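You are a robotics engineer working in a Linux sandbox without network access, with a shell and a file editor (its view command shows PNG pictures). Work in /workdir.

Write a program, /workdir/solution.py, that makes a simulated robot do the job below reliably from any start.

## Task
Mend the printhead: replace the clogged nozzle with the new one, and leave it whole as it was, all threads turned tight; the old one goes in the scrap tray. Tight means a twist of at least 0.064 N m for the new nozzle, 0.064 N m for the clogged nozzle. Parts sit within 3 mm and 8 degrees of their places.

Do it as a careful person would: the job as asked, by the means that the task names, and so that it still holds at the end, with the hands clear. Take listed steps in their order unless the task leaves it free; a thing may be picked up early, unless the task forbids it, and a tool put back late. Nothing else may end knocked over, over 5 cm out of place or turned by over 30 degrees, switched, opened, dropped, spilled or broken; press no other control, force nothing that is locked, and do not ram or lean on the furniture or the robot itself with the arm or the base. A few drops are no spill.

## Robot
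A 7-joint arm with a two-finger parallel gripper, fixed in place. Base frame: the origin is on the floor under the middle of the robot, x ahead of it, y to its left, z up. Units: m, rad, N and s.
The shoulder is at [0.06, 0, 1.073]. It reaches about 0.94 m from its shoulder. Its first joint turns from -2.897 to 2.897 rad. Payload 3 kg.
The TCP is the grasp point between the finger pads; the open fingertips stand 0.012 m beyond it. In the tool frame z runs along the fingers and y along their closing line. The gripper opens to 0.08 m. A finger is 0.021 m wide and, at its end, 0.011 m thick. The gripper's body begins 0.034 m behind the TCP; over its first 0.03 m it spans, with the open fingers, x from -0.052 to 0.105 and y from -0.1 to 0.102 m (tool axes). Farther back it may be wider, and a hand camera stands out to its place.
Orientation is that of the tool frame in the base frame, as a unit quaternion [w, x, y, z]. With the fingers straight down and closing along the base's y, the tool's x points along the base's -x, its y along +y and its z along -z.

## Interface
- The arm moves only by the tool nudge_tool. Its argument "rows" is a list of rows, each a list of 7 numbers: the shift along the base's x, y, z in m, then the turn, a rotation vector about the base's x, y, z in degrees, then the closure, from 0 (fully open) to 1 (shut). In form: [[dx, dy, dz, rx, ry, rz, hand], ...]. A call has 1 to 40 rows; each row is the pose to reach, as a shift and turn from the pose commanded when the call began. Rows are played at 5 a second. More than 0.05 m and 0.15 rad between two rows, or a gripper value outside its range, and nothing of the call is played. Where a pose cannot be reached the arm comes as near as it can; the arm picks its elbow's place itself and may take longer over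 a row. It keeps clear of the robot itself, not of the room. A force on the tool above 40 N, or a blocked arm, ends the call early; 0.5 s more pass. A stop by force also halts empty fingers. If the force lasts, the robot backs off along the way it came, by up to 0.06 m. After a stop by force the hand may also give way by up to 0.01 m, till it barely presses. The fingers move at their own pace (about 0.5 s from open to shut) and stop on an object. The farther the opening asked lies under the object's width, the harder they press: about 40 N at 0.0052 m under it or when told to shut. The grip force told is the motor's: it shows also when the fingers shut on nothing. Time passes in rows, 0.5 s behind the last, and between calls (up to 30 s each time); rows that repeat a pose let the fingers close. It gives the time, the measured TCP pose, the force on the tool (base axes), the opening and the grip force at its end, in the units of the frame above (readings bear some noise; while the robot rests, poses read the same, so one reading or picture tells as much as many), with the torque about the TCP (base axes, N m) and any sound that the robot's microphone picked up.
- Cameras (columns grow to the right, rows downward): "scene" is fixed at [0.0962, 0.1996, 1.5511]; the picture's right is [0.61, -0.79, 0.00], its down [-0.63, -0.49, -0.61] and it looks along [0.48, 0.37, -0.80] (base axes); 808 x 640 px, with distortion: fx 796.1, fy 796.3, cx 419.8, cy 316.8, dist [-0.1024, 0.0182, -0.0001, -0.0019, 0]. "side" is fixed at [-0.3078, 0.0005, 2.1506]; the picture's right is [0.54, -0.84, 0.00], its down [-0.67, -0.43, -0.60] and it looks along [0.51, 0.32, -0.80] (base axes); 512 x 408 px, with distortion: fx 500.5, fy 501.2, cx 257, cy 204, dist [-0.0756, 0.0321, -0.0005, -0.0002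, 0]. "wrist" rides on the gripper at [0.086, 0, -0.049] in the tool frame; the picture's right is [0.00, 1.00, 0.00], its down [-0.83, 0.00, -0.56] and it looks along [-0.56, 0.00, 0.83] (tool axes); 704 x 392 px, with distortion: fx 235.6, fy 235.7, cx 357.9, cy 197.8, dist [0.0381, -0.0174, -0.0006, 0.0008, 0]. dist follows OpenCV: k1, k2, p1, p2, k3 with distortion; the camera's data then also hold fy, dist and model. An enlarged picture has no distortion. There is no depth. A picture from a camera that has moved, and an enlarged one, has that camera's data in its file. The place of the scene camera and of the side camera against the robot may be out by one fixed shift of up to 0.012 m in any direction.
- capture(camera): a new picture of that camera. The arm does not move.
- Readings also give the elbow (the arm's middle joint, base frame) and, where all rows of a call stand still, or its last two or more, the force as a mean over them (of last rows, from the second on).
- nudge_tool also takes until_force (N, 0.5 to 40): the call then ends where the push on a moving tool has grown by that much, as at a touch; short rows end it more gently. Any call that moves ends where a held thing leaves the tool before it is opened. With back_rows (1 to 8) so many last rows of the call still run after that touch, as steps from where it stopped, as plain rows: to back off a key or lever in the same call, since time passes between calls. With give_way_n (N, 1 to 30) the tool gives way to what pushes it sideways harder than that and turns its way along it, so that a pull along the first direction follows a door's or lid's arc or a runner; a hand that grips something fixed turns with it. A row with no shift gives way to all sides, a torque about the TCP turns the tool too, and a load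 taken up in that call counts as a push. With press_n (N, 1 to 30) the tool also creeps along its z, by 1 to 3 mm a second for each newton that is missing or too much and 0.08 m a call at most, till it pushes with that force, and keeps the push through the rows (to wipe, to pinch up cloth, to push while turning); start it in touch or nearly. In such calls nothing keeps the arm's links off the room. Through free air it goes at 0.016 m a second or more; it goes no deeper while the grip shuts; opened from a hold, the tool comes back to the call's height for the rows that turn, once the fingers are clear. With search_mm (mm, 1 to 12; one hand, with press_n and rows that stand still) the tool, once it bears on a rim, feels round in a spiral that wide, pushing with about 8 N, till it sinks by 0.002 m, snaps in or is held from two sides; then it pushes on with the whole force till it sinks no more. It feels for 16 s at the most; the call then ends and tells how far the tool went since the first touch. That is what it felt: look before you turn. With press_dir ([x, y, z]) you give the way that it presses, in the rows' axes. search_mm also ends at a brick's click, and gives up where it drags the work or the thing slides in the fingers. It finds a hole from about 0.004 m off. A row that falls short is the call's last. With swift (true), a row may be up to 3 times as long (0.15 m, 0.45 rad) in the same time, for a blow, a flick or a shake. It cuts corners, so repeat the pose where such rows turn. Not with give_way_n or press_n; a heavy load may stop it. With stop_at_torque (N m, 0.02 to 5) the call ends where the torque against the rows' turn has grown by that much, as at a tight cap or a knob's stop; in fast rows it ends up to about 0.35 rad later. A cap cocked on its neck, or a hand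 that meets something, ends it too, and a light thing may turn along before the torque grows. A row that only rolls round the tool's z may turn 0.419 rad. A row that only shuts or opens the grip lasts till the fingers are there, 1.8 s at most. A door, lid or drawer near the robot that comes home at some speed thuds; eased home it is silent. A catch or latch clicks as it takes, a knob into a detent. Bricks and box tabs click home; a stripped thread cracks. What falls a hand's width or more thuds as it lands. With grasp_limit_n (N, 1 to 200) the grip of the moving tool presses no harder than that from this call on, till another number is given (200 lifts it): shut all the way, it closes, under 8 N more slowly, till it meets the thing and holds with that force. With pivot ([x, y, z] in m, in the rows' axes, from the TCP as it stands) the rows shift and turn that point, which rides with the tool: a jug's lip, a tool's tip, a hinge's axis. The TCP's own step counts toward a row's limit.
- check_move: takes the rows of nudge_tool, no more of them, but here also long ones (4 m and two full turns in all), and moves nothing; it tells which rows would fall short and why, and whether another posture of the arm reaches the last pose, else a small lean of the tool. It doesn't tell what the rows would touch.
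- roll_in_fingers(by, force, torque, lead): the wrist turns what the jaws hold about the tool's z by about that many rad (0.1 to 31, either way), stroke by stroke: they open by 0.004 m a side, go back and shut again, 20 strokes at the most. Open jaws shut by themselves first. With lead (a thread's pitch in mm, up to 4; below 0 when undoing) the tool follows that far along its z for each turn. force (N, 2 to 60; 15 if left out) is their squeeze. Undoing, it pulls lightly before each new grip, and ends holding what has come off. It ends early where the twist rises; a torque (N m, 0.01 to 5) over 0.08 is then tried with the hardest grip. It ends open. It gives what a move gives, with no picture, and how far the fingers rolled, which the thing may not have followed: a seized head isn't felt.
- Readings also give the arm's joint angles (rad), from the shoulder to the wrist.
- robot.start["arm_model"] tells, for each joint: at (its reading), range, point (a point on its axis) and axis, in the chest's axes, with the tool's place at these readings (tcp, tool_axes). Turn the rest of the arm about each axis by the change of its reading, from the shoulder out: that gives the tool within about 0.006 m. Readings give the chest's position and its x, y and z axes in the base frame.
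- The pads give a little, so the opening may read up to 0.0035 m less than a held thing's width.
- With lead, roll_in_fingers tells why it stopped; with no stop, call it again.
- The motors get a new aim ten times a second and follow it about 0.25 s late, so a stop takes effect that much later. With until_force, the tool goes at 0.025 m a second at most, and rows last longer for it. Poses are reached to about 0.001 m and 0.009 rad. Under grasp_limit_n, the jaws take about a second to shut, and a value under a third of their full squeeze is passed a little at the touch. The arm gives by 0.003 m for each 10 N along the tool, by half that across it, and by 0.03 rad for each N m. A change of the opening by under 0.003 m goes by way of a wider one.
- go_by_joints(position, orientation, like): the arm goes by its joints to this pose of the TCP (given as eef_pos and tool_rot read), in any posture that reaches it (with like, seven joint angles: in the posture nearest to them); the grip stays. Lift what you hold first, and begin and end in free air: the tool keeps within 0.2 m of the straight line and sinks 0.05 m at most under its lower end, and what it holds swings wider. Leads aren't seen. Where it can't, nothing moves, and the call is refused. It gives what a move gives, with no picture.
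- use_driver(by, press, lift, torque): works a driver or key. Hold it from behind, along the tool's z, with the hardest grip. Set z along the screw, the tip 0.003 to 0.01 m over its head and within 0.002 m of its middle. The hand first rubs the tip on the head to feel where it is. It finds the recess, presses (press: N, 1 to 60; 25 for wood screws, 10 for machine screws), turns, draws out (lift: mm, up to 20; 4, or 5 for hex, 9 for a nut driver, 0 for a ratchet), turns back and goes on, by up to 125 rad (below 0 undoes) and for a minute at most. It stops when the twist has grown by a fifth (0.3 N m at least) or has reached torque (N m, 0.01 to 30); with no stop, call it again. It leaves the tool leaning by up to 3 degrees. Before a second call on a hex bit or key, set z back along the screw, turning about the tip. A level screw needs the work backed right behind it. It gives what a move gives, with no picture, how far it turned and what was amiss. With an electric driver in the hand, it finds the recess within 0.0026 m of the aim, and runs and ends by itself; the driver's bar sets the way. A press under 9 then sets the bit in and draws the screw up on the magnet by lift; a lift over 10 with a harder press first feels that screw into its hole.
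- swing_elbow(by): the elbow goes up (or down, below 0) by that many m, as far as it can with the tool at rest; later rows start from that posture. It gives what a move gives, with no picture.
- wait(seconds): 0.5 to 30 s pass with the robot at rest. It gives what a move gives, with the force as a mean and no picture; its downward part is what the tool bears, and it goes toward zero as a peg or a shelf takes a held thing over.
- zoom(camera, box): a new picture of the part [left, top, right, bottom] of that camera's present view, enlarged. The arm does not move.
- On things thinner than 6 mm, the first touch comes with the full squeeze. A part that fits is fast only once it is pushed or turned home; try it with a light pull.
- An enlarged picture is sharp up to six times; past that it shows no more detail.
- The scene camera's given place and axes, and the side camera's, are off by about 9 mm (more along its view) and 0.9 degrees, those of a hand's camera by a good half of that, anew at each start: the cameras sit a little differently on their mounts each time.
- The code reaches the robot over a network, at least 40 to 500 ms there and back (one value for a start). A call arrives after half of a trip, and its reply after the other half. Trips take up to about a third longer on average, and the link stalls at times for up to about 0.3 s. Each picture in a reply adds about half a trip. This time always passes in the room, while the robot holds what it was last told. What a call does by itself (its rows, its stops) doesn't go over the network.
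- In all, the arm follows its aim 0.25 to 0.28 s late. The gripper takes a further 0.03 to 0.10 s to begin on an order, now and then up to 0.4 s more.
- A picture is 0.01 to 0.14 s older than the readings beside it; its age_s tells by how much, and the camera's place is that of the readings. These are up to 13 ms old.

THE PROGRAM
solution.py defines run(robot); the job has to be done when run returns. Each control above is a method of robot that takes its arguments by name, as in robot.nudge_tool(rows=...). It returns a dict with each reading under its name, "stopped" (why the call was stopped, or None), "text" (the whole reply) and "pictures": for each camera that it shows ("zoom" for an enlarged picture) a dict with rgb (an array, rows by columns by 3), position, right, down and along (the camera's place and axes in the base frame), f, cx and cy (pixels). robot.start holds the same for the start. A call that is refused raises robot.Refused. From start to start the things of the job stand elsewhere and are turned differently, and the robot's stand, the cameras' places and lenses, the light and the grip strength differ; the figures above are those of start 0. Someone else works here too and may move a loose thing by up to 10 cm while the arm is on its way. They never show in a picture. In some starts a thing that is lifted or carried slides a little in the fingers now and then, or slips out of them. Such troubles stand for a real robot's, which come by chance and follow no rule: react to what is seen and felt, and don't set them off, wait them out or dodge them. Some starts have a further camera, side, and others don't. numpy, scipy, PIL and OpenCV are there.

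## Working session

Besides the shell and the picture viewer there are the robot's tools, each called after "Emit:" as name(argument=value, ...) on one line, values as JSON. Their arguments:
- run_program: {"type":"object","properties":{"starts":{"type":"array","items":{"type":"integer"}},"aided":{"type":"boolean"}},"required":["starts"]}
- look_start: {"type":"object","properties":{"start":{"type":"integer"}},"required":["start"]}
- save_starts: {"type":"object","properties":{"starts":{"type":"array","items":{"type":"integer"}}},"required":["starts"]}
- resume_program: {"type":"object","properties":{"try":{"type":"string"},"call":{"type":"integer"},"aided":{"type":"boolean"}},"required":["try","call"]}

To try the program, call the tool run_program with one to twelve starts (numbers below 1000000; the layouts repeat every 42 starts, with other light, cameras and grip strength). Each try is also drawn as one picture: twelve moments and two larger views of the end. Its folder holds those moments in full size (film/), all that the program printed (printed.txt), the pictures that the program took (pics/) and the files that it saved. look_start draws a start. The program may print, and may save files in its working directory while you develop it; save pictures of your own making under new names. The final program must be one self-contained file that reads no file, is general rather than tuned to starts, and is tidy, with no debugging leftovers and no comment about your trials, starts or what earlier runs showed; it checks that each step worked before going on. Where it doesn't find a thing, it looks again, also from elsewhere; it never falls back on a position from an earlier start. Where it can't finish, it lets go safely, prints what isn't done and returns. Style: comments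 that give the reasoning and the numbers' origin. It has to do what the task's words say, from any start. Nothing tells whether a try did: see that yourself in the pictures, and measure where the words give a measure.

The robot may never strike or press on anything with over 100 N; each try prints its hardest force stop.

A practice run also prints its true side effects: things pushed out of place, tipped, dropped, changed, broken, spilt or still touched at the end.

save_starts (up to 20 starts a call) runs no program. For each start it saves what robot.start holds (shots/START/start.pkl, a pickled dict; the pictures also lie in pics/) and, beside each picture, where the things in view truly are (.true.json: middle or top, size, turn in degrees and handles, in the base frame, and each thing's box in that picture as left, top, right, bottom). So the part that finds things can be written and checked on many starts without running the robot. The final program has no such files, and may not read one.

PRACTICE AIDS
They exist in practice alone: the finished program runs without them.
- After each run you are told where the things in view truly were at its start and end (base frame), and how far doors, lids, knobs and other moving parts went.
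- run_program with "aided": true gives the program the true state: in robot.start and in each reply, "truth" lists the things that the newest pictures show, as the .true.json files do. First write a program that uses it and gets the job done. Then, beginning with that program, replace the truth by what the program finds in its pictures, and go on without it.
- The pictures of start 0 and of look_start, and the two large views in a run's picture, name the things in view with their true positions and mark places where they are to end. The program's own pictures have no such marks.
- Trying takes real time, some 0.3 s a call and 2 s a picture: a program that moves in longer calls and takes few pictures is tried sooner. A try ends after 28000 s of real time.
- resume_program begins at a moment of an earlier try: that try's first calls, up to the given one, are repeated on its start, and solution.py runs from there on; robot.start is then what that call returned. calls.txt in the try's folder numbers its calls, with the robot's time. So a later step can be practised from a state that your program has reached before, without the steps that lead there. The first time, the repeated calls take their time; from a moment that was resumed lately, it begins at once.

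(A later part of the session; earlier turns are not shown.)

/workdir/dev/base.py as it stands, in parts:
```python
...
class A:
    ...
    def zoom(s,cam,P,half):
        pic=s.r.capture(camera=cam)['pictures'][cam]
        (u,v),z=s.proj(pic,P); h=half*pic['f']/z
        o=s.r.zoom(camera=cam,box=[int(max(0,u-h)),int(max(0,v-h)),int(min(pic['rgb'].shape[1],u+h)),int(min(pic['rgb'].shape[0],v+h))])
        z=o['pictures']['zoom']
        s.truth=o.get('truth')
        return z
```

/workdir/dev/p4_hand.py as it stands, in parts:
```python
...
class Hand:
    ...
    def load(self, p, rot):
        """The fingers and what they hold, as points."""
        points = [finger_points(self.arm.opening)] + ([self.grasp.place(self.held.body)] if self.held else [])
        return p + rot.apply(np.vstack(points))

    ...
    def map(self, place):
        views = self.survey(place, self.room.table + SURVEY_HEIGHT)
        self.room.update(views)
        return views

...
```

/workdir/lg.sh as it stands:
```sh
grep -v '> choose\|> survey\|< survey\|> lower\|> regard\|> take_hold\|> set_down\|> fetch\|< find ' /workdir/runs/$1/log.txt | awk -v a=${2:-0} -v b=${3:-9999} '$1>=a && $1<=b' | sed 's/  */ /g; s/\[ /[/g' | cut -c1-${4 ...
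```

Emit:
run_program(starts=[47,56,65,49,52,57,58,67], aided=true)

```text
start 47: the program ran to its end; ended at 713 s after 293 calls; force stops 0; side effects: none; picture: runs/034_start47/film.png
truly, at the start (base frame, m): new nozzle middle [0.383, 0.646, 0.748], turned -163.0 degrees; heater cover middle [0.48, 0.556, 0.818], turned 0.0 degrees; clogged nozzle middle [0.48, 0.556, 0.821], turned 0.0 degrees; scrap tray top [0.576, 0.489, 0.744], turned 99.0 degrees; nozzle block middle [0.356, 0.576, 0.753], turned -37.0 degrees; scrap tray middle [0.576, 0.489, 0.751], turned 99.0 degrees
truly, at the end (base frame, m): new nozzle middle [0.48, 0.556, 0.821], turned 98.0 degrees; heater cover middle [0.48, 0.556, 0.818], turned 0.0 degrees; clogged nozzle middle [0.577, 0.478, 0.752], turned -171.0 degrees; scrap tray top [0.576, 0.49, 0.744], turned 99.0 degrees; nozzle block middle [0.356, 0.576, 0.753], turned -37.0 degrees; long finger link middle [0.167, 0.524, 0.795], turned to 85.0 degrees (shut 0.0, open 95.0); long finger tip middle [0.169, 0.499, 0.777], turned to 85.0 degrees (shut 0.0, open 95.0); ring finger tip middle [0.114, 0.548, 0.852], turned to 0.0 degrees (shut 0.0, open 95.0); printed long finger middle [0.167, 0.547, 0.78], turned 0.0 degrees; scrap tray middle [0.576, 0.49, 0.751], turned 99.0 degrees; ring finger link middle [0.118, 0.548, 0.814], turned to 0.0 degrees (shut 0.0, open 95.0); printed ring finger middle [0.121, 0.548, 0.78], turned 0.0 degrees; thumb tip middle [0.075, 0.548, 0.82], turned to 0.0 degrees (shut 0.0, open 95.0); index finger tip middle [0.041, 0.548, 0.85], turned to 0.0 degrees (shut 0.0, open 95.0); printed thumb middle [0.075, 0.548, 0.78], turned 0.0 degrees; index finger link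 middle [0.033, 0.548, 0.814], turned to 0.0 degrees (shut 0.0, open 95.0)
truly, parts that move: long finger link turns from 0 (shut) to 95 (open) degrees: 85 at the start, 85 to 85 on the way, 85 at the end; long finger tip turns from 0 (shut) to 95 (open) degrees: 85 at the start, 85 to 85 on the way, 85 at the end; ring finger tip turns from 0 (shut) to 95 (open) degrees: 0 at the start, 0 to 0 on the way, 0 at the end; ring finger link turns from 0 (shut) to 95 (open) degrees: 0 at the start, 0 to 0 on the way, 0 at the end; thumb tip turns from 0 (shut) to 95 (open) degrees: 0 at the start, 0 to 0 on the way, 0 at the end; index finger tip turns from 0 (shut) to 95 (open) degrees: 0 at the start, 0 to 0 on the way, 0 at the end; index finger link turns from 0 (shut) to 95 (open) degrees: 0 at the start, 0 to 0 on the way, 0 at the end
The printhead is mended.

start 56: the program ran to its end; ended at 536 s after 188 calls; force stops 0; side effects: none; picture: runs/034_start56/film.png
truly, at the start (base frame, m): new nozzle middle [0.376, 0.612, 0.76], turned 34.0 degrees; heater cover middle [0.28, 0.506, 0.818], turned 0.0 degrees; clogged nozzle middle [0.28, 0.506, 0.821], turned 0.0 degrees; scrap tray top [0.139, 0.597, 0.744], turned -13.0 degrees; ring finger tip middle [-0.086, 0.498, 0.852], turned to 0.0 degrees (shut 0.0, open 95.0); index finger tip middle [-0.159, 0.498, 0.85], turned to 0.0 degrees (shut 0.0, open 95.0); ring finger link middle [-0.082, 0.498, 0.814], turned to 0.0 degrees (shut 0.0, open 95.0); thumb tip middle [-0.125, 0.498, 0.82], turned to 0.0 degrees (shut 0.0, open 95.0); long finger link middle [-0.033, 0.474, 0.795], turned to 85.0 degrees (shut 0.0, open 95.0); index finger link middle [-0.167, 0.498,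 0.814], turned to 0.0 degrees (shut 0.0, open 95.0); printed long finger middle [-0.033, 0.497, 0.78], turned 0.0 degrees; printed ring finger middle [-0.079, 0.498, 0.78], turned 0.0 degrees; printed thumb middle [-0.125, 0.498, 0.78], turned 0.0 degrees; long finger tip middle [-0.031, 0.449, 0.777], turned to 85.0 degrees (shut 0.0, open 95.0); printed index finger middle [-0.171, 0.498, 0.78], turned 0.0 degrees; little finger link middle [-0.217, 0.48, 0.795], turned to 85.0 degrees (shut 0.0, open 95.0)
truly, at the end (base frame, m): new nozzle middle [0.28, 0.506, 0.821], turned -12.0 degrees; heater cover middle [0.28, 0.506, 0.818], turned 0.0 degrees; clogged nozzle middle [0.104, 0.618, 0.752], turned -30.0 degrees; scrap tray top [0.139, 0.597, 0.744], turned -13.0 degrees; long finger link middle [-0.033, 0.474, 0.795], turned to 85.0 degrees (shut 0.0, open 95.0); long finger tip middle [-0.031, 0.449, 0.777], turned to 85.0 degrees (shut 0.0, open 95.0); nozzle block middle [0.254, 0.593, 0.753], turned 2.0 degrees; ring finger tip middle [-0.086, 0.498, 0.852], turned to 0.0 degrees (shut 0.0, open 95.0); printed long finger middle [-0.033, 0.497, 0.78], turned 0.0 degrees; scrap tray middle [0.139, 0.597, 0.751], turned -13.0 degrees; ring finger link middle [-0.082, 0.498, 0.814], turned to 0.0 degrees (shut 0.0, open 95.0); printed ring finger middle [-0.079, 0.498, 0.78], turned 0.0 degrees; thumb tip middle [-0.125, 0.498, 0.82], turned to 0.0 degrees (shut 0.0, open 95.0); index finger tip middle [-0.159, 0.498, 0.85], turned to 0.0 degrees (shut 0.0, open 95.0)
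truly, parts that move: ring finger tip turns from 0 (shut) to 95 (open) degrees: 0 at the start, 0 to 0 on the way, 0 at the end; index finger tip turns from 0 (shut) to 95 (open) degrees: 0 at the start, 0 to 0 on the way, 0 at the end; ring finger link turns from 0 (shut) to 95 (open) degrees: 0 at the start, 0 to 0 on the way, 0 at the end; thumb tip turns from 0 (shut) to 95 (open) degrees: 0 at the start, 0 to 0 on the way, 0 at the end; long finger link turns from 0 (shut) to 95 (open) degrees: 85 at the start, 85 to 85 on the way, 85 at the end; index finger link turns from 0 (shut) to 95 (open) degrees: 0 at the start, 0 to 0 on the way, 0 at the end; long finger tip turns from 0 (shut) to 95 (open) degrees: 85 at the start, 85 to 85 on the way, 85 at the end; little finger link turns from 0 (shut) to 95 (open) degrees: 85 at the start, 85 to 85 on the way, 85 at the end
The printhead is mended.

start 65: the program ran to its end; ended at 228 s after 120 calls; force stops 0; side effects: wh sock on the floor; picture: runs/034_start65/film.png
truly, at the start (base frame, m): new nozzle middle [0.17, 0.429, 0.76], turned 51.0 degrees; heater cover middle [0.28, 0.506, 0.818], turned 0.0 degrees; clogged nozzle middle [0.28, 0.506, 0.821], turned 0.0 degrees; scrap tray top [0.318, 0.614, 0.744], turned -85.0 degrees; ring finger tip middle [-0.086, 0.498, 0.852], turned to 0.0 degrees (shut 0.0, open 95.0); index finger tip middle [-0.159, 0.498, 0.85], turned to 0.0 degrees (shut 0.0, open 95.0); ring finger link middle [-0.082, 0.498, 0.814], turned to 0.0 degrees (shut 0.0, open 95.0); thumb tip middle [-0.125, 0.498, 0.82], turned to 0.0 degrees (shut 0.0, open 95.0); long finger link middle [-0.033, 0.474, 0.795], turned to 85.0 degrees (shut 0.0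, open 95.0); printed long finger middle [-0.033, 0.497, 0.78], turned 0.0 degrees; printed ring finger middle [-0.079, 0.498, 0.78], turned 0.0 degrees; index finger link middle [-0.167, 0.498, 0.814], turned to 0.0 degrees (shut 0.0, open 95.0); long finger tip middle [-0.031, 0.449, 0.777], turned to 85.0 degrees (shut 0.0, open 95.0); printed thumb middle [-0.125, 0.498, 0.78], turned 0.0 degrees; printed index finger middle [-0.171, 0.498, 0.78], turned 0.0 degrees; finger holder middle [-0.125, 0.506, 0.758], turned 0.0 degrees
truly, at the end (base frame, m): new nozzle middle [0.17, 0.429, 0.76], turned 51.0 degrees; heater cover middle [-0.065, 0.249, 0.016], turned -66.0 degrees; clogged nozzle middle [0.28, 0.506, 0.821], turned 0.0 degrees; scrap tray top [0.318, 0.614, 0.744], turned -85.0 degrees; nozzle block middle [0.152, 0.497, 0.753], turned 15.0 degrees; long finger link middle [-0.033, 0.474, 0.795], turned to 85.0 degrees (shut 0.0, open 95.0); long finger tip middle [-0.031, 0.449, 0.777], turned to 85.0 degrees (shut 0.0, open 95.0); ring finger tip middle [-0.086, 0.498, 0.852], turned to 0.0 degrees (shut 0.0, open 95.0); printed long finger middle [-0.033, 0.497, 0.78], turned 0.0 degrees; ring finger link middle [-0.082, 0.498, 0.814], turned to 0.0 degrees (shut 0.0, open 95.0); scrap tray middle [0.318, 0.614, 0.751], turned -85.0 degrees; printed ring finger middle [-0.079, 0.498, 0.78], turned 0.0 degrees; thumb tip middle [-0.125, 0.498, 0.82], turned to 0.0 degrees (shut 0.0, open 95.0); index finger tip middle [-0.159, 0.498, 0.85], turned to 0.0 degrees (shut 0.0, open 95.0)
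truly, parts that move: ring finger tip turns from 0 (shut) to 95 (open) degrees: 0 at the start, 0 to 0 on the way, 0 at the end; index finger tip turns from 0 (shut) to 95 (open) degrees: 0 at the start, 0 to 0 on the way, 0 at the end; ring finger link turns from 0 (shut) to 95 (open) degrees: 0 at the start, 0 to 0 on the way, 0 at the end; thumb tip turns from 0 (shut) to 95 (open) degrees: 0 at the start, 0 to 0 on the way, 0 at the end; long finger link turns from 0 (shut) to 95 (open) degrees: 85 at the start, 85 to 85 on the way, 85 at the end; index finger link turns from 0 (shut) to 95 (open) degrees: 0 at the start, 0 to 0 on the way, 0 at the end; long finger tip turns from 0 (shut) to 95 (open) degrees: 85 at the start, 85 to 85 on the way, 85 at the end
Trying again: the cover is not in the fingers.
Trying again: the hand has no room there.
Stopped, because the cover can't be found. Not done: take the cover off; unscrew the clogged nozzle; put the clogged nozzle in the scrap tray; screw the new nozzle in tight; put the cover back on.

start 49: the program ran to its end; ended at 668 s after 271 calls; force stops 0; side effects: none; picture: runs/034_start49/film.png
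truly, at the start (base frame, m): new nozzle middle [0.432, 0.487, 0.76], turned 177.0 degrees; heater cover middle [0.53, 0.456, 0.818], turned 0.0 degrees; clogged nozzle middle [0.53, 0.456, 0.821], turned 0.0 degrees; scrap tray top [0.514, 0.371, 0.744], turned -173.0 degrees; scrap tray middle [0.514, 0.371, 0.751], turned -173.0 degrees; nozzle block middle [0.386, 0.384, 0.753], turned 12.0 degrees; long finger tip middle [0.219, 0.399, 0.777], turned to 85.0 degrees (shut 0.0, open 95.0); long finger link middle [0.217, 0.424, 0.795], turned to 85.0 degrees (shut 0.0, open 95.0); ring finger tip middle [0.164, 0.448, 0.852], turned to 0.0 degrees (shut 0.0, open 95.0); printed long finger middle [0.217, 0.447, 0.78], turned 0.0 degrees; ring finger link middle [0.168, 0.448, 0.814], turned to 0.0 degrees (shut 0.0, open 95.0)
truly, at the end (base frame, m): new nozzle middle [0.53, 0.456, 0.821], turned -153.0 degrees; heater cover middle [0.53, 0.456, 0.818], turned 88.0 degrees; clogged nozzle middle [0.515, 0.371, 0.752], turned -53.0 degrees; scrap tray top [0.515, 0.371, 0.744], turned -173.0 degrees; nozzle block middle [0.386, 0.384, 0.753], turned 12.0 degrees; scrap tray middle [0.515, 0.371, 0.751], turned -173.0 degrees; long finger link middle [0.217, 0.424, 0.795], turned to 85.0 degrees (shut 0.0, open 95.0); ring finger tip middle [0.164, 0.448, 0.852], turned to 0.0 degrees (shut 0.0, open 95.0); long finger tip middle [0.219, 0.399, 0.777], turned to 85.0 degrees (shut 0.0, open 95.0); printed long finger middle [0.217, 0.447, 0.78], turned 0.0 degrees; ring finger link middle [0.168, 0.448, 0.814], turned to 0.0 degrees (shut 0.0, open 95.0); printed ring finger middle [0.171, 0.448, 0.78], turned 0.0 degrees; thumb tip middle [0.125, 0.448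, 0.82], turned to 0.0 degrees (shut 0.0, open 95.0); printed thumb middle [0.125, 0.448, 0.78], turned 0.0 degrees; leaflet middle [0.555, 0.664, 0.873], turned -11.0 degrees; index finger link middle [0.083, 0.448, 0.814], turned to 0.0 degrees (shut 0.0, open 95.0)
truly, parts that move: long finger tip turns from 0 (shut) to 95 (open) degrees: 85 at the start, 85 to 85 on the way, 85 at the end; long finger link turns from 0 (shut) to 95 (open) degrees: 85 at the start, 85 to 85 on the way, 85 at the end; ring finger tip turns from 0 (shut) to 95 (open) degrees: 0 at the start, 0 to 0 on the way, 0 at the end; ring finger link turns from 0 (shut) to 95 (open) degrees: 0 at the start, 0 to 0 on the way, 0 at the end; index finger link turns from 0 (shut) to 95 (open) degrees: 0 at the start, 0 to 0 on the way, 0 at the end; thumb tip turns from 0 (shut) to 95 (open) degrees: 0 at the start, 0 to 0 on the way, 0 at the end; index finger tip turns from 0 (shut) to 95 (open) degrees: 0 at the start, 0 to 0 on the way, 0 at the end
Trying again: the arm was stopped: stopped in row 9: the held thing left the tool; the commanded pose is now the measured one.
Trying again: the cover is not in the fingers.
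The printhead is mended.

start 52: the program ran to its end; ended at 486 s after 181 calls; force stops 0; side effects: none; picture: runs/034_start52/film.png
truly, at the start (base frame, m): new nozzle middle [0.585, 0.163, 0.76], turned -70.0 degrees; heater cover middle [0.803, 0.054, 0.818], turned -45.0 degrees; scrap tray top [0.876, 0.152, 0.744], turned -48.0 degrees; ring finger tip middle [0.539, 0.307, 0.852], turned to 0.0 degrees (shut 0.0, open 95.0); long finger link middle [0.559, 0.253, 0.795], turned to 85.0 degrees (shut 0.0, open 95.0); long finger tip middle [0.543, 0.234, 0.777], turned to 85.0 degrees (shut 0.0, open 95.0); ring finger link middle [0.542, 0.304, 0.814], turned to 0.0 degrees (shut 0.0, open 95.0); printed long finger middle [0.576, 0.269, 0.78], turned -45.0 degrees; index finger tip middle [0.487, 0.359, 0.85], turned to 0.0 degrees (shut 0.0, open 95.0); thumb tip middle [0.511, 0.334, 0.82], turned to 0.0 degrees (shut 0.0, open 95.0); printed ring finger middle [0.544, 0.302, 0.78], turned -45.0 degrees; index finger link middle [0.482, 0.364, 0.814], turned to 0.0 degrees (shut 0.0, open 95.0); printed thumb middle [0.511, 0.334, 0.78], turned -45.0 degrees; nozzle block middle [0.694, 0.172, 0.753], turned -78.0 degrees; printed index finger middle [0.479, 0.367, 0.78], turned -45.0 degrees
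truly, at the end (base frame, m): new nozzle middle [0.803, 0.054, 0.821], turned 169.0 degrees; heater cover middle [0.803, 0.054, 0.818], turned -45.0 degrees; clogged nozzle middle [0.861, 0.149, 0.752], turned 102.0 degrees; scrap tray top [0.876, 0.153, 0.744], turned -48.0 degrees; nozzle block middle [0.694, 0.172, 0.753], turned -78.0 degrees; long finger link middle [0.559, 0.253, 0.795], turned to 85.0 degrees (shut 0.0, open 95.0); ring finger tip middle [0.539, 0.307, 0.852], turned to 0.0 degrees (shut 0.0, open 95.0); long finger tip middle [0.543, 0.234, 0.777], turned to 85.0 degrees (shut 0.0, open 95.0); printed long finger middle [0.576, 0.269, 0.78], turned -45.0 degrees; ring finger link middle [0.542, 0.304, 0.814], turned to 0.0 degrees (shut 0.0, open 95.0); printed ring finger middle [0.544, 0.302, 0.78], turned -45.0 degrees; thumb tip middle [0.511, 0.334, 0.82], turned to 0.0 degrees (shut 0.0, open 95.0); scrap tray middle [0.876, 0.153, 0.751], turned -48.0 degrees; index finger tip middle [0.487, 0.359, 0.85], turned to 0.0 degrees (shut 0.0, open 95.0); printed thumb middle [0.511, 0.334, 0.78], turned -45.0 degrees; index finger link middle [0.482, 0.364, 0.814], turned to 0.0 degrees (shut 0.0, open 95.0)
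truly, parts that move: ring finger tip turns from 0 (shut) to 95 (open) degrees: 0 at the start, 0 to 0 on the way, 0 at the end; long finger link turns from 0 (shut) to 95 (open) degrees: 85 at the start, 85 to 85 on the way, 85 at the end; long finger tip turns from 0 (shut) to 95 (open) degrees: 85 at the start, 85 to 85 on the way, 85 at the end; ring finger link turns from 0 (shut) to 95 (open) degrees: 0 at the start, 0 to 0 on the way, 0 at the end; index finger tip turns from 0 (shut) to 95 (open) degrees: 0 at the start, 0 to 0 on the way, 0 at the end; thumb tip turns from 0 (shut) to 95 (open) degrees: 0 at the start, 0 to 0 on the way, 0 at the end; index finger link turns from 0 (shut) to 95 (open) degrees: 0 at the start, 0 to 0 on the way, 0 at the end
The printhead is mended.

start 57: the program ran to its end; ended at 524 s after 184 calls; force stops 0; side effects: none; picture: runs/034_start57/film.png
truly, at the start (base frame, m): new nozzle middle [0.88, 0.037, 0.76], turned 147.0 degrees; heater cover middle [0.803, 0.124, 0.818], turned -45.0 degrees; scrap tray top [0.765, 0.249, 0.744], turned -68.0 degrees; index finger tip middle [0.487, 0.429, 0.85], turned to 0.0 degrees (shut 0.0, open 95.0); ring finger tip middle [0.539, 0.378, 0.852], turned to 0.0 degrees (shut 0.0, open 95.0); thumb tip middle [0.511, 0.405, 0.82], turned to 0.0 degrees (shut 0.0, open 95.0); index finger link middle [0.482, 0.435, 0.814], turned to 0.0 degrees (shut 0.0, open 95.0); ring finger link middle [0.542, 0.374, 0.814], turned to 0.0 degrees (shut 0.0, open 95.0); little finger link middle [0.433, 0.457, 0.795], turned to 85.0 degrees (shut 0.0, open 95.0); little finger tip middle [0.421, 0.443, 0.782], turned to 85.0 degrees (shut 0.0, open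 95.0); long finger link middle [0.559, 0.323, 0.795], turned to 85.0 degrees (shut 0.0, open 95.0); printed thumb middle [0.511, 0.405, 0.78], turned -45.0 degrees; printed index finger middle [0.479, 0.438, 0.78], turned -45.0 degrees; printed ring finger middle [0.544, 0.373, 0.78], turned -45.0 degrees; long finger tip middle [0.543, 0.304, 0.777], turned to 85.0 degrees (shut 0.0, open 95.0); printed little finger middle [0.446, 0.47, 0.78], turned -45.0 degrees
truly, at the end (base frame, m): new nozzle middle [0.803, 0.124, 0.821], turned 104.0 degrees; heater cover middle [0.803, 0.124, 0.818], turned -45.0 degrees; clogged nozzle middle [0.766, 0.253, 0.752], turned -129.0 degrees; scrap tray top [0.766, 0.25, 0.744], turned -68.0 degrees; nozzle block middle [0.65, 0.149, 0.753], turned -16.0 degrees; long finger link middle [0.559, 0.323, 0.795], turned to 85.0 degrees (shut 0.0, open 95.0); long finger tip middle [0.543, 0.304, 0.777], turned to 85.0 degrees (shut 0.0, open 95.0); ring finger tip middle [0.539, 0.378, 0.852], turned to 0.0 degrees (shut 0.0, open 95.0); scrap tray middle [0.766, 0.25, 0.751], turned -68.0 degrees; printed long finger middle [0.576, 0.34, 0.78], turned -45.0 degrees; ring finger link middle [0.542, 0.374, 0.814], turned to 0.0 degrees (shut 0.0, open 95.0); printed ring finger middle [0.544, 0.373, 0.78], turned -45.0 degrees; thumb tip middle [0.511, 0.405, 0.82], turned to 0.0 degrees (shut 0.0, open 95.0); index finger tip middle [0.487, 0.429, 0.85], turned to 0.0 degrees (shut 0.0, open 95.0); printed thumb middle [0.511, 0.405, 0.78], turned -45.0 degrees; index finger link middle [0.482, 0.435, 0.814], turned to 0.0 degrees (shut 0.0, open 95.0)
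truly, parts that move: index finger tip turns from 0 (shut) to 95 (open) degrees: 0 at the start, 0 to 0 on the way, 0 at the end; ring finger tip turns from 0 (shut) to 95 (open) degrees: 0 at the start, 0 to 0 on the way, 0 at the end; thumb tip turns from 0 (shut) to 95 (open) degrees: 0 at the start, 0 to 0 on the way, 0 at the end; index finger link turns from 0 (shut) to 95 (open) degrees: 0 at the start, 0 to 0 on the way, 0 at the end; ring finger link turns from 0 (shut) to 95 (open) degrees: 0 at the start, 0 to 0 on the way, 0 at the end; little finger link turns from 0 (shut) to 95 (open) degrees: 85 at the start, 85 to 85 on the way, 85 at the end; little finger tip turns from 0 (shut) to 95 (open) degrees: 85 at the start, 85 to 85 on the way, 85 at the end; long finger link turns from 0 (shut) to 95 (open) degrees: 85 at the start, 85 to 85 on the way, 85 at the end
The printhead is mended.

start 58: the program ran to its end; ended at 501 s after 181 calls; force stops 0; side effects: none; picture: runs/034_start58/film.png
truly, at the start (base frame, m): new nozzle middle [0.518, 0.521, 0.768], turned 128.0 degrees; heater cover middle [0.48, 0.506, 0.818], turned 0.0 degrees; clogged nozzle middle [0.48, 0.506, 0.821], turned 0.0 degrees; scrap tray top [0.384, 0.586, 0.744], turned -6.0 degrees; desk lamp middle [0.68, -0.29, 1.128], turned -70.0 degrees
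truly, at the end (base frame, m): new nozzle middle [0.48, 0.506, 0.821], turned 157.0 degrees; heater cover middle [0.48, 0.506, 0.818], turned 0.0 degrees; clogged nozzle middle [0.386, 0.575, 0.752], turned -172.0 degrees; scrap tray top [0.384, 0.586, 0.744], turned -6.0 degrees; nozzle block middle [0.316, 0.443, 0.753], turned -6.0 degrees; long finger link middle [0.167, 0.474, 0.795], turned to 85.0 degrees (shut 0.0, open 95.0); ring finger tip middle [0.114, 0.498, 0.852], turned to 0.0 degrees (shut 0.0, open 95.0); long finger tip middle [0.169, 0.449, 0.777], turned to 85.0 degrees (shut 0.0, open 95.0); printed long finger middle [0.167, 0.497, 0.78], turned 0.0 degrees; scrap tray middle [0.384, 0.586, 0.751], turned -6.0 degrees; ring finger link middle [0.118, 0.498, 0.814], turned to 0.0 degrees (shut 0.0, open 95.0); printed ring finger middle [0.121, 0.498, 0.78], turned 0.0 degrees; thumb tip middle [0.075, 0.498, 0.82], turned to 0.0 degrees (shut 0.0, open 95.0); index finger tip middle [0.041, 0.498, 0.85], turned to 0.0 degrees (shut 0.0, open 95.0); printed thumb middle [0.075, 0.498, 0.78], turned 0.0 degrees; index finger link middle [0.033, 0.498, 0.814], turned to 0.0 degrees (shut 0.0, open 95.0)
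truly, parts that move: ring finger tip turns from 0 (shut) to 95 (open) degrees: 0 at the start, 0 to 0 on the way, 0 at the end; long finger link turns from 0 (shut) to 95 (open) degrees: 85 at the start, 85 to 85 on the way, 85 at the end; long finger tip turns from 0 (shut) to 95 (open) degrees: 85 at the start, 85 to 85 on the way, 85 at the end; ring finger link turns from 0 (shut) to 95 (open) degrees: 0 at the start, 0 to 0 on the way, 0 at the end; thumb tip turns from 0 (shut) to 95 (open) degrees: 0 at the start, 0 to 0 on the way, 0 at the end; index finger tip turns from 0 (shut) to 95 (open) degrees: 0 at the start, 0 to 0 on the way, 0 at the end; index finger link turns from 0 (shut) to 95 (open) degrees: 0 at the start, 0 to 0 on the way, 0 at the end
The printhead is mended.

start 67: the program ran to its end; ended at 487 s after 188 calls; force stops 0; side effects: none; picture: runs/034_start67/film.png
truly, at the start (base frame, m): new nozzle middle [0.58, 0.678, 0.76], turned 95.0 degrees; heater cover middle [0.43, 0.606, 0.818], turned 0.0 degrees; clogged nozzle middle [0.43, 0.606, 0.821], turned 0.0 degrees; scrap tray top [0.347, 0.69, 0.744], turned -129.0 degrees; long finger link middle [0.117, 0.574, 0.795], turned to 85.0 degrees (shut 0.0, open 95.0); long finger tip middle [0.119, 0.549, 0.777], turned to 85.0 degrees (shut 0.0, open 95.0); ring finger tip middle [0.064, 0.598, 0.852], turned to 0.0 degrees (shut 0.0, open 95.0); printed long finger middle [0.117, 0.597, 0.78], turned 0.0 degrees; ring finger link middle [0.068, 0.598, 0.814], turned to 0.0 degrees (shut 0.0, open 95.0); nozzle block middle [0.213, 0.652, 0.753], turned -37.0 degrees; scrap tray middle [0.347, 0.69, 0.751], turned -129.0 degrees; printed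 ring finger middle [0.071, 0.598, 0.78], turned 0.0 degrees
truly, at the end (base frame, m): new nozzle middle [0.43, 0.606, 0.821], turned 5.0 degrees; heater cover middle [0.43, 0.606, 0.818], turned 0.0 degrees; clogged nozzle middle [0.344, 0.693, 0.752], turned -116.0 degrees; scrap tray top [0.347, 0.69, 0.744], turned -129.0 degrees; long finger link middle [0.117, 0.574, 0.795], turned to 85.0 degrees (shut 0.0, open 95.0); long finger tip middle [0.119, 0.549, 0.777], turned to 85.0 degrees (shut 0.0, open 95.0); ring finger tip middle [0.064, 0.598, 0.852], turned to 0.0 degrees (shut 0.0, open 95.0); printed long finger middle [0.117, 0.597, 0.78], turned 0.0 degrees; nozzle block middle [0.213, 0.652, 0.753], turned -37.0 degrees; scrap tray middle [0.347, 0.69, 0.751], turned -129.0 degrees; ring finger link middle [0.068, 0.598, 0.814], turned to 0.0 degrees (shut 0.0, open 95.0); printed ring finger middle [0.071, 0.598, 0.78], turned 0.0 degrees; thumb tip middle [0.025, 0.598, 0.82], turned to 0.0 degrees (shut 0.0, open 95.0); index finger tip middle [-0.009, 0.598, 0.85], turned to 0.0 degrees (shut 0.0, open 95.0); printed thumb middle [0.025, 0.598, 0.78], turned 0.0 degrees
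truly, parts that move: long finger link turns from 0 (shut) to 95 (open) degrees: 85 at the start, 85 to 85 on the way, 85 at the end; long finger tip turns from 0 (shut) to 95 (open) degrees: 85 at the start, 85 to 85 on the way, 85 at the end; ring finger tip turns from 0 (shut) to 95 (open) degrees: 0 at the start, 0 to 0 on the way, 0 at the end; ring finger link turns from 0 (shut) to 95 (open) degrees: 0 at the start, 0 to 0 on the way, 0 at the end; thumb tip turns from 0 (shut) to 95 (open) degrees: 0 at the start, 0 to 0 on the way, 0 at the end; index finger tip turns from 0 (shut) to 95 (open) degrees: 0 at the start, 0 to 0 on the way, 0 at the end; index finger link turns from 0 (shut) to 95 (open) degrees: 0 at the start, 0 to 0 on the way, 0 at the end
The printhead is mended.
```

```bash
cd /workdir; sh lg.sh 034_start65 21 75 190 | grep -v ' fit ' | head -50; echo; sh lg.sh 034_start49 0 9999 190 | grep -B14 -A12 '! travel\|left the tool' | grep -v ' fit ' | head -90
```

```text
 21 40 < find_printhead True
 21 40 > take_cover_off
 21 40 > reach_over cover 0.0000
 22 40 < choose ([280.1 505.8 817.6], z[0. 0. -1.]x[-0.4 -0.92 0. ])
 28 56 . nudge {'until_force': 3.5} -> [0.2801, 0.5057, 0.8183] F [0.1, -0.2, -0.4] op 0.0519 | 
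 31 58 > lift_off cover P([280.1 505.8 817.6] ax[0. 0. 1.])
 32 60 . nudge {'grasp_limit_n': 20} -> [0.2801, 0.5061, 0.8177] F [-0.7, 0.9, 0.0] op 0.0334 | 
 32 60 grasp P([0.2 -0. 0.1] ax[0.001 -0.002 -1. ]) tilt 0.1 world P([280. 505.9 817.6] ax[0. 0. 1.]) ([0.28, 0.506, 0.818], 'tilt', 0, 'yaw', 0.0)
 33 64 ~ heater cover [0.28, 0.506, 0.818] -> [0.28, 0.506, 0.871] tilt 0
 33 64 . nudge {} -> [0.2804, 0.5057, 0.8709] F [-0.5, -0.8, 0.1] op 0.0334 pop | 
 34 64 grasp P([0.2 0. 0.1] ax[0.001 -0.002 -1. ]) tilt 0.1 world P([280.3 505.5 870.8] ax[0. 0. 1.]) ([0.28, 0.506, 0.871], 'tilt', 0, 'yaw', 0.0)
 34 64 > park
 35 64 < choose ([400.2 419. 759.3], z[-0. -0. -1.]x[-0.5 -0.87 0. ])
 36 68 ~ heater cover [0.28, 0.506, 0.871] -> [0.131, 0.558, 0.229] tilt 39
 36 68 . nudge {} -> [0.4022, 0.4202, 0.8271] F [0.0, 0.3, 0.3] op 0.0003 thud, thud, thud, thud | stopped in row 11: the held thing left the tool; the command 
 36 68 ! park Setback('the cover is not in the fingers')
 36 68 ! take_cover_off Setback('the cover is not in the fingers')
 37 69 ~ heater cover [0.131, 0.558, 0.229] -> [-0.064, 0.248, 0.016] tilt 90
 37 69 . nudge {} -> [0.4022, 0.4203, 0.8275] F [0.0, 0.1, 0.0] op 0.034 thud, thud | 
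 38 72 . nudge {'until_force': 15} -> [0.401, 0.4202, 0.8667] F [0.2, 0.2, 0.4] op 0.034 | 
 38 72 > take_cover_off
 38 72 > locate cover
 38 72 > find cover
 57 99 > inspect cover [190.4 837.8 772.8]
 57 99 ! inspect NoRoom('the hand has no room there')
 57 99 ! find NoRoom('the hand has no room there')
 57 99 ! locate NoRoom('the hand has no room there')
 57 99 ! take_cover_off NoRoom('the hand has no room there')
 67 118 > take_cover_off
 67 118 > locate cover
 67 118 > find cover

164 464 truth ([0.343, 0.503, 0.76], 'tilt', 0, 'yaw', 15.0)
164 464 < locate P([343. 503.3 759.3] ax[0. -0. 1.])
164 464 truth ([0.343, 0.503, 0.76], 'tilt', 0, 'yaw', 15.0)
164 464 > pick cover P([343. 503.3 759.3] ax[0. -0. 1.])
165 464 < choose ([343. 503.3 759.3], z[0. 0. -1.]x[-1. 0. 0.])
173 481 . nudge {'until_force': 3.5} -> [0.3431, 0.5029, 0.7589] F [-0.1, 0.5, -0.1] op 0.0517 | 
176 486 . nudge {'grasp_limit_n': 20} -> [0.3429, 0.5034, 0.7595] F [0.4, 0.6, 0.4] op 0.0323 | 
176 486 grasp P([-0.1 -0. 0.2] ax[0.004 0.002 -1. ]) tilt 0.2 world P([343. 503.4 759.3] ax[0. 0. 1.]) ([0.343, 0.503, 0.76], 'tilt', 0, 'yaw', 15.0)
177 488 ~ heater cover [0.343, 0.503, 0.76] -> [0.343, 0.503, 0.81] tilt 0
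178 488 grasp P([-0.1 0. 0.2] ax[0.004 0.002 -1. ]) tilt 0.2 world P([343. 502.6 808.8] ax[0. 0. 1.]) ([0.343, 0.503, 0.81], 'tilt', 0, 'yaw', 15.0)
178 488 > mount
179 488 < choose ([529.8 456.1 819.7], z[-0. 0. -1.]x[-0.96 0.27 0. ])
180 491 ~ heater cover [0.343, 0.503, 0.81] -> [0.449, 0.573, 0.765] tilt 138
180 491 . nudge {} -> [0.5182, 0.458, 0.8799] F [-0.1, -0.9, 0.7] op 0.0095 | stopped in row 9: the held thing left the tool; the commande 
180 491 ! mount Setback('the arm was stopped: stopped in row 9: the held thing left the tool; the commanded pose is now the measured one')
180 491 ! put_cover_on Setback('the arm was stopped: stopped in row 9: the held thing left the tool; the commanded pose is now the measured one')
181 493 . nudge {'until_force': 15} -> [0.5164, 0.4596, 0.9196] F [-0.6, -0.1, -0.9] op 0.0 | 
181 493 > put_cover_on
181 493 > mount
182 493 < choose ([529.8 456.1 819.7], z[-0. 0. -1.]x[-0.96 0.27 0. ])
183 494 ! mount Setback('the cover is not in the fingers')
183 494 ! put_cover_on Setback('the cover is not in the fingers')
185 498 . nudge {'until_force': 15} -> [0.5307, 0.4562, 0.9246] F [0.9, 0.2, -0.5] op 0.0341 | 
185 498 > put_cover_on
185 498 > locate cover
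190 505 > find cover
200 515 > inspect cover [448.3 571.5 765.2]
```

View /workdir/runs/034_start65/film.png

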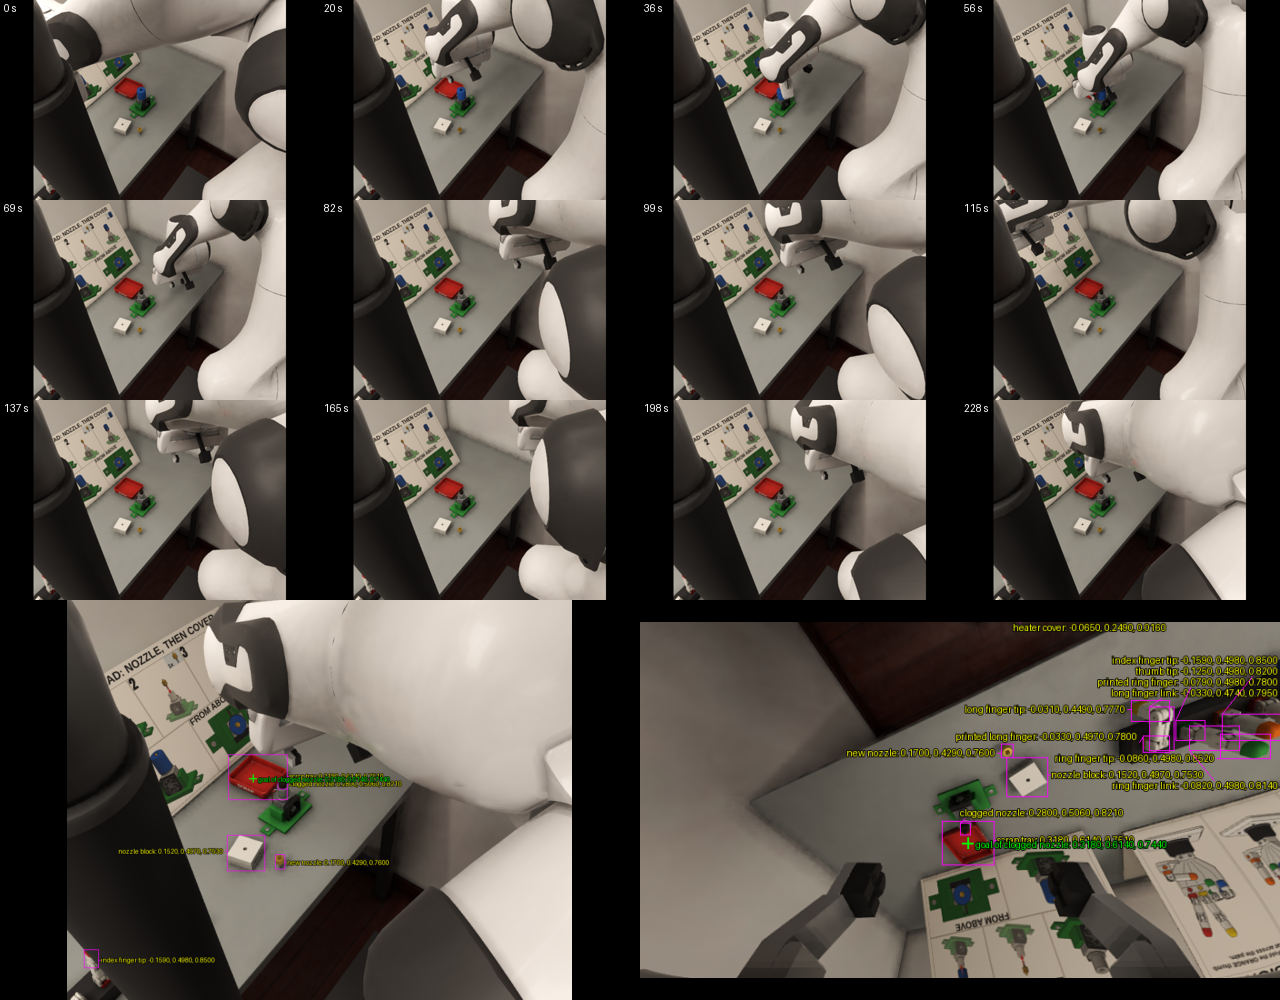

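```bash
cd /workdir; sed -n '35,38p' runs/034_start65/joints.txt | head -0; grep '^3[3-7] ' runs/034_start65/joints.txt; cat > solution.py <<'EOF'
import numpy as np
def tr(r): return [(t['centre'],t.get('tilt')) for t in r.get('truth',[]) if t['name']=='heater cover']
def run(robot):
    r=robot.zoom(camera='wrist',box=[200,100,500,300])
    r=robot.nudge_tool(rows=[[0,0,0,0,0,0,1]])
    p=np.array(r['eef_pos']); goal=np.array([0.4002,0.419,p[2]])
    print(p,tr(r))
    d=goal-p
    rows=[[*(d*k/5),0,0,0,1] for k in range(1,6)]+[[*d,0,0,0,1]]+[[*(d-[0,0,0.0114*k]),0,0,0,1] for k in range(1,6)]
    r=robot.nudge_tool(rows=[[float(x) for x in w] for w in rows]); print(r['eef_pos'],r['opening'],r['stopped'],r.get('heard'),tr(r))
    for _ in range(2):
        r=robot.wait(seconds=0.5); print(r.get('heard'),tr(r))
EOF
```

```text
33 0 0.2804 0.5057 0.8709 0.0 -0.548 0.837 -0.001 0.688 0.36 0.466 2.21 -0.276 0.627 0.192
36 0 0.4022 0.4202 0.8271 -0.002 -0.502 0.865 -0.001 0.518 0.426 0.347 2.236 -0.29 0.525 0.04
37 0 0.4022 0.4203 0.8275 -0.002 -0.502 0.865 -0.002 0.518 0.426 0.347 2.236 -0.288 0.525 0.038
```

Emit:
resume_program(try="034_start65", call=35, aided=true)

```text
start 65: the program ran to its end; ended at 71 s after 5 calls; force stops 0; side effects: none; picture: runs/035_start65/film.png
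truly, at the start (base frame, m): new nozzle middle [0.17, 0.429, 0.76], turned 51.0 degrees; heater cover middle [0.28, 0.506, 0.818], turned 0.0 degrees; clogged nozzle middle [0.28, 0.506, 0.821], turned 0.0 degrees; scrap tray top [0.318, 0.614, 0.744], turned -85.0 degrees; ring finger tip middle [-0.086, 0.498, 0.852], turned to 0.0 degrees (shut 0.0, open 95.0); index finger tip middle [-0.159, 0.498, 0.85], turned to 0.0 degrees (shut 0.0, open 95.0); ring finger link middle [-0.082, 0.498, 0.814], turned to 0.0 degrees (shut 0.0, open 95.0); thumb tip middle [-0.125, 0.498, 0.82], turned to 0.0 degrees (shut 0.0, open 95.0); long finger link middle [-0.033, 0.474, 0.795], turned to 85.0 degrees (shut 0.0, open 95.0); printed long finger middle [-0.033, 0.497, 0.78], turned 0.0 degrees; printed ring finger middle [-0.079, 0.498, 0.78], turned 0.0 degrees; index finger link middle [-0.167, 0.498, 0.814], turned to 0.0 degrees (shut 0.0, open 95.0); long finger tip middle [-0.031, 0.449, 0.777], turned to 85.0 degrees (shut 0.0, open 95.0); printed thumb middle [-0.125, 0.498, 0.78], turned 0.0 degrees; printed index finger middle [-0.171, 0.498, 0.78], turned 0.0 degrees; finger holder middle [-0.125, 0.506, 0.758], turned 0.0 degrees
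truly, at the end (base frame, m): new nozzle middle [0.17, 0.429, 0.76], turned 51.0 degrees; heater cover middle [0.4, 0.419, 0.76], turned 12.0 degrees; clogged nozzle middle [0.28, 0.506, 0.821], turned 0.0 degrees; scrap tray top [0.318, 0.614, 0.744], turned -85.0 degrees; scrap tray middle [0.318, 0.614, 0.751], turned -85.0 degrees; nozzle block middle [0.152, 0.497, 0.753], turned 15.0 degrees; leaflet middle [0.28, 0.785, 0.873], turned 1.0 degrees; long finger tip middle [-0.031, 0.449, 0.777], turned to 85.0 degrees (shut 0.0, open 95.0); long finger link middle [-0.033, 0.474, 0.795], turned to 85.0 degrees (shut 0.0, open 95.0); printed long finger middle [-0.033, 0.497, 0.78], turned 0.0 degrees
truly, parts that move: ring finger tip turns from 0 (shut) to 95 (open) degrees: 0 at the start, 0 to 0 on the way, 0 at the end; index finger tip turns from 0 (shut) to 95 (open) degrees: 0 at the start, 0 to 0 on the way, 0 at the end; ring finger link turns from 0 (shut) to 95 (open) degrees: 0 at the start, 0 to 0 on the way, 0 at the end; thumb tip turns from 0 (shut) to 95 (open) degrees: 0 at the start, 0 to 0 on the way, 0 at the end; long finger link turns from 0 (shut) to 95 (open) degrees: 85 at the start, 85 to 85 on the way, 85 at the end; index finger link turns from 0 (shut) to 95 (open) degrees: 0 at the start, 0 to 0 on the way, 0 at the end; long finger tip turns from 0 (shut) to 95 (open) degrees: 85 at the start, 85 to 85 on the way, 85 at the end
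[0.2807 0.5058 0.8699] [([0.281, 0.507, 0.87], 0)]
[0.401, 0.4193, 0.8133] 0.0 stopped in row 11: the held thing left the tool; the commanded pose is now the measured one thud [([0.4, 0.419, 0.76], 0)]
None [([0.4, 0.419, 0.76], 0)]
None [([0.4, 0.419, 0.76], 0)]
```

```bash
cd /workdir; cat > /tmp/mk_slip.py <<'EOF'
import sys
step,drop,dy=map(float,sys.argv[1:4])
open('/workdir/solution.py','w').write(f'''
import numpy as np
def tr(r): return [(t['centre'],t.get('tilt')) for t in r.get('truth',[]) if t['name']=='heater cover']
def run(robot):
    r=robot.zoom(camera='wrist',box=[200,100,500,300])
    p=np.array(r.get('eef_pos') or robot.start['eef_pos']); n=int(0.3/{step})
    rows=[[k*{step},k/n*{dy},-min({drop},max(0,k*{step}-0.04)),0,0,0,1] for k in range(1,n+1)][:40]
    r=robot.nudge_tool(rows=[[float(x) for x in w] for w in rows]); print(r['eef_pos'],r['opening'],r['stopped'],r.get('heard'),tr(r))
    r=robot.wait(seconds=2); print(r.get('heard'),tr(r))
''')
EOF
python3 /tmp/mk_slip.py 0.03 0 0.0; python3 - <<'EOF'
import numpy as np,cv2
d=np.load('/workdir/runs/034_start65/map021.npz'); f=d['free']; m=d['middle']
im=cv2.applyColorMap(np.uint8(np.clip(f/0.12,0,1)*255),cv2.COLORMAP_JET)[::-1,::-1].copy(); im=cv2.resize(im,None,fx=2,fy=2)
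for p,c in ((m,(255,255,255)),((0.4,0.419),(0,0,0))): cv2.circle(im,(int(340-(p[1]-m[1])/0.0015),int(340-(p[0]-m[0])/0.0015)),10,c,2)
cv2.imwrite('/workdir/c.png',im)
EOF
```

```text
(no output)
```

Emit:
resume_program(try="034_start65", call=35, aided=true)

```text
start 65: the program ran to its end; ended at 70 s after 3 calls; force stops 0; side effects: wh sock is still touched; picture: runs/036_start65/film.png
truly, at the start (base frame, m): new nozzle middle [0.17, 0.429, 0.76], turned 51.0 degrees; heater cover middle [0.28, 0.506, 0.818], turned 0.0 degrees; clogged nozzle middle [0.28, 0.506, 0.821], turned 0.0 degrees; scrap tray top [0.318, 0.614, 0.744], turned -85.0 degrees; ring finger tip middle [-0.086, 0.498, 0.852], turned to 0.0 degrees (shut 0.0, open 95.0); index finger tip middle [-0.159, 0.498, 0.85], turned to 0.0 degrees (shut 0.0, open 95.0); ring finger link middle [-0.082, 0.498, 0.814], turned to 0.0 degrees (shut 0.0, open 95.0); thumb tip middle [-0.125, 0.498, 0.82], turned to 0.0 degrees (shut 0.0, open 95.0); long finger link middle [-0.033, 0.474, 0.795], turned to 85.0 degrees (shut 0.0, open 95.0); printed long finger middle [-0.033, 0.497, 0.78], turned 0.0 degrees; printed ring finger middle [-0.079, 0.498, 0.78], turned 0.0 degrees; index finger link middle [-0.167, 0.498, 0.814], turned to 0.0 degrees (shut 0.0, open 95.0); long finger tip middle [-0.031, 0.449, 0.777], turned to 85.0 degrees (shut 0.0, open 95.0); printed thumb middle [-0.125, 0.498, 0.78], turned 0.0 degrees; printed index finger middle [-0.171, 0.498, 0.78], turned 0.0 degrees; finger holder middle [-0.125, 0.506, 0.758], turned 0.0 degrees
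truly, at the end (base frame, m): new nozzle middle [0.17, 0.429, 0.76], turned 51.0 degrees; heater cover middle [0.582, 0.507, 0.869], turned 0.0 degrees; clogged nozzle middle [0.28, 0.506, 0.821], turned 0.0 degrees; scrap tray top [0.318, 0.614, 0.744], turned -85.0 degrees; scrap tray middle [0.318, 0.614, 0.751], turned -85.0 degrees; leaflet middle [0.28, 0.785, 0.873], turned 1.0 degrees; nozzle block middle [0.152, 0.497, 0.753], turned 15.0 degrees
truly, parts that move: ring finger tip turns from 0 (shut) to 95 (open) degrees: 0 at the start, 0 to 0 on the way, 0 at the end; index finger tip turns from 0 (shut) to 95 (open) degrees: 0 at the start, 0 to 0 on the way, 0 at the end; ring finger link turns from 0 (shut) to 95 (open) degrees: 0 at the start, 0 to 0 on the way, 0 at the end; thumb tip turns from 0 (shut) to 95 (open) degrees: 0 at the start, 0 to 0 on the way, 0 at the end; long finger link turns from 0 (shut) to 95 (open) degrees: 85 at the start, 85 to 85 on the way, 85 at the end; index finger link turns from 0 (shut) to 95 (open) degrees: 0 at the start, 0 to 0 on the way, 0 at the end; long finger tip turns from 0 (shut) to 95 (open) degrees: 85 at the start, 85 to 85 on the way, 85 at the end
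[0.5821, 0.5067, 0.8687] 0.0332 None None [([0.582, 0.507, 0.869], 0)]
None [([0.582, 0.507, 0.869], 0)]
```

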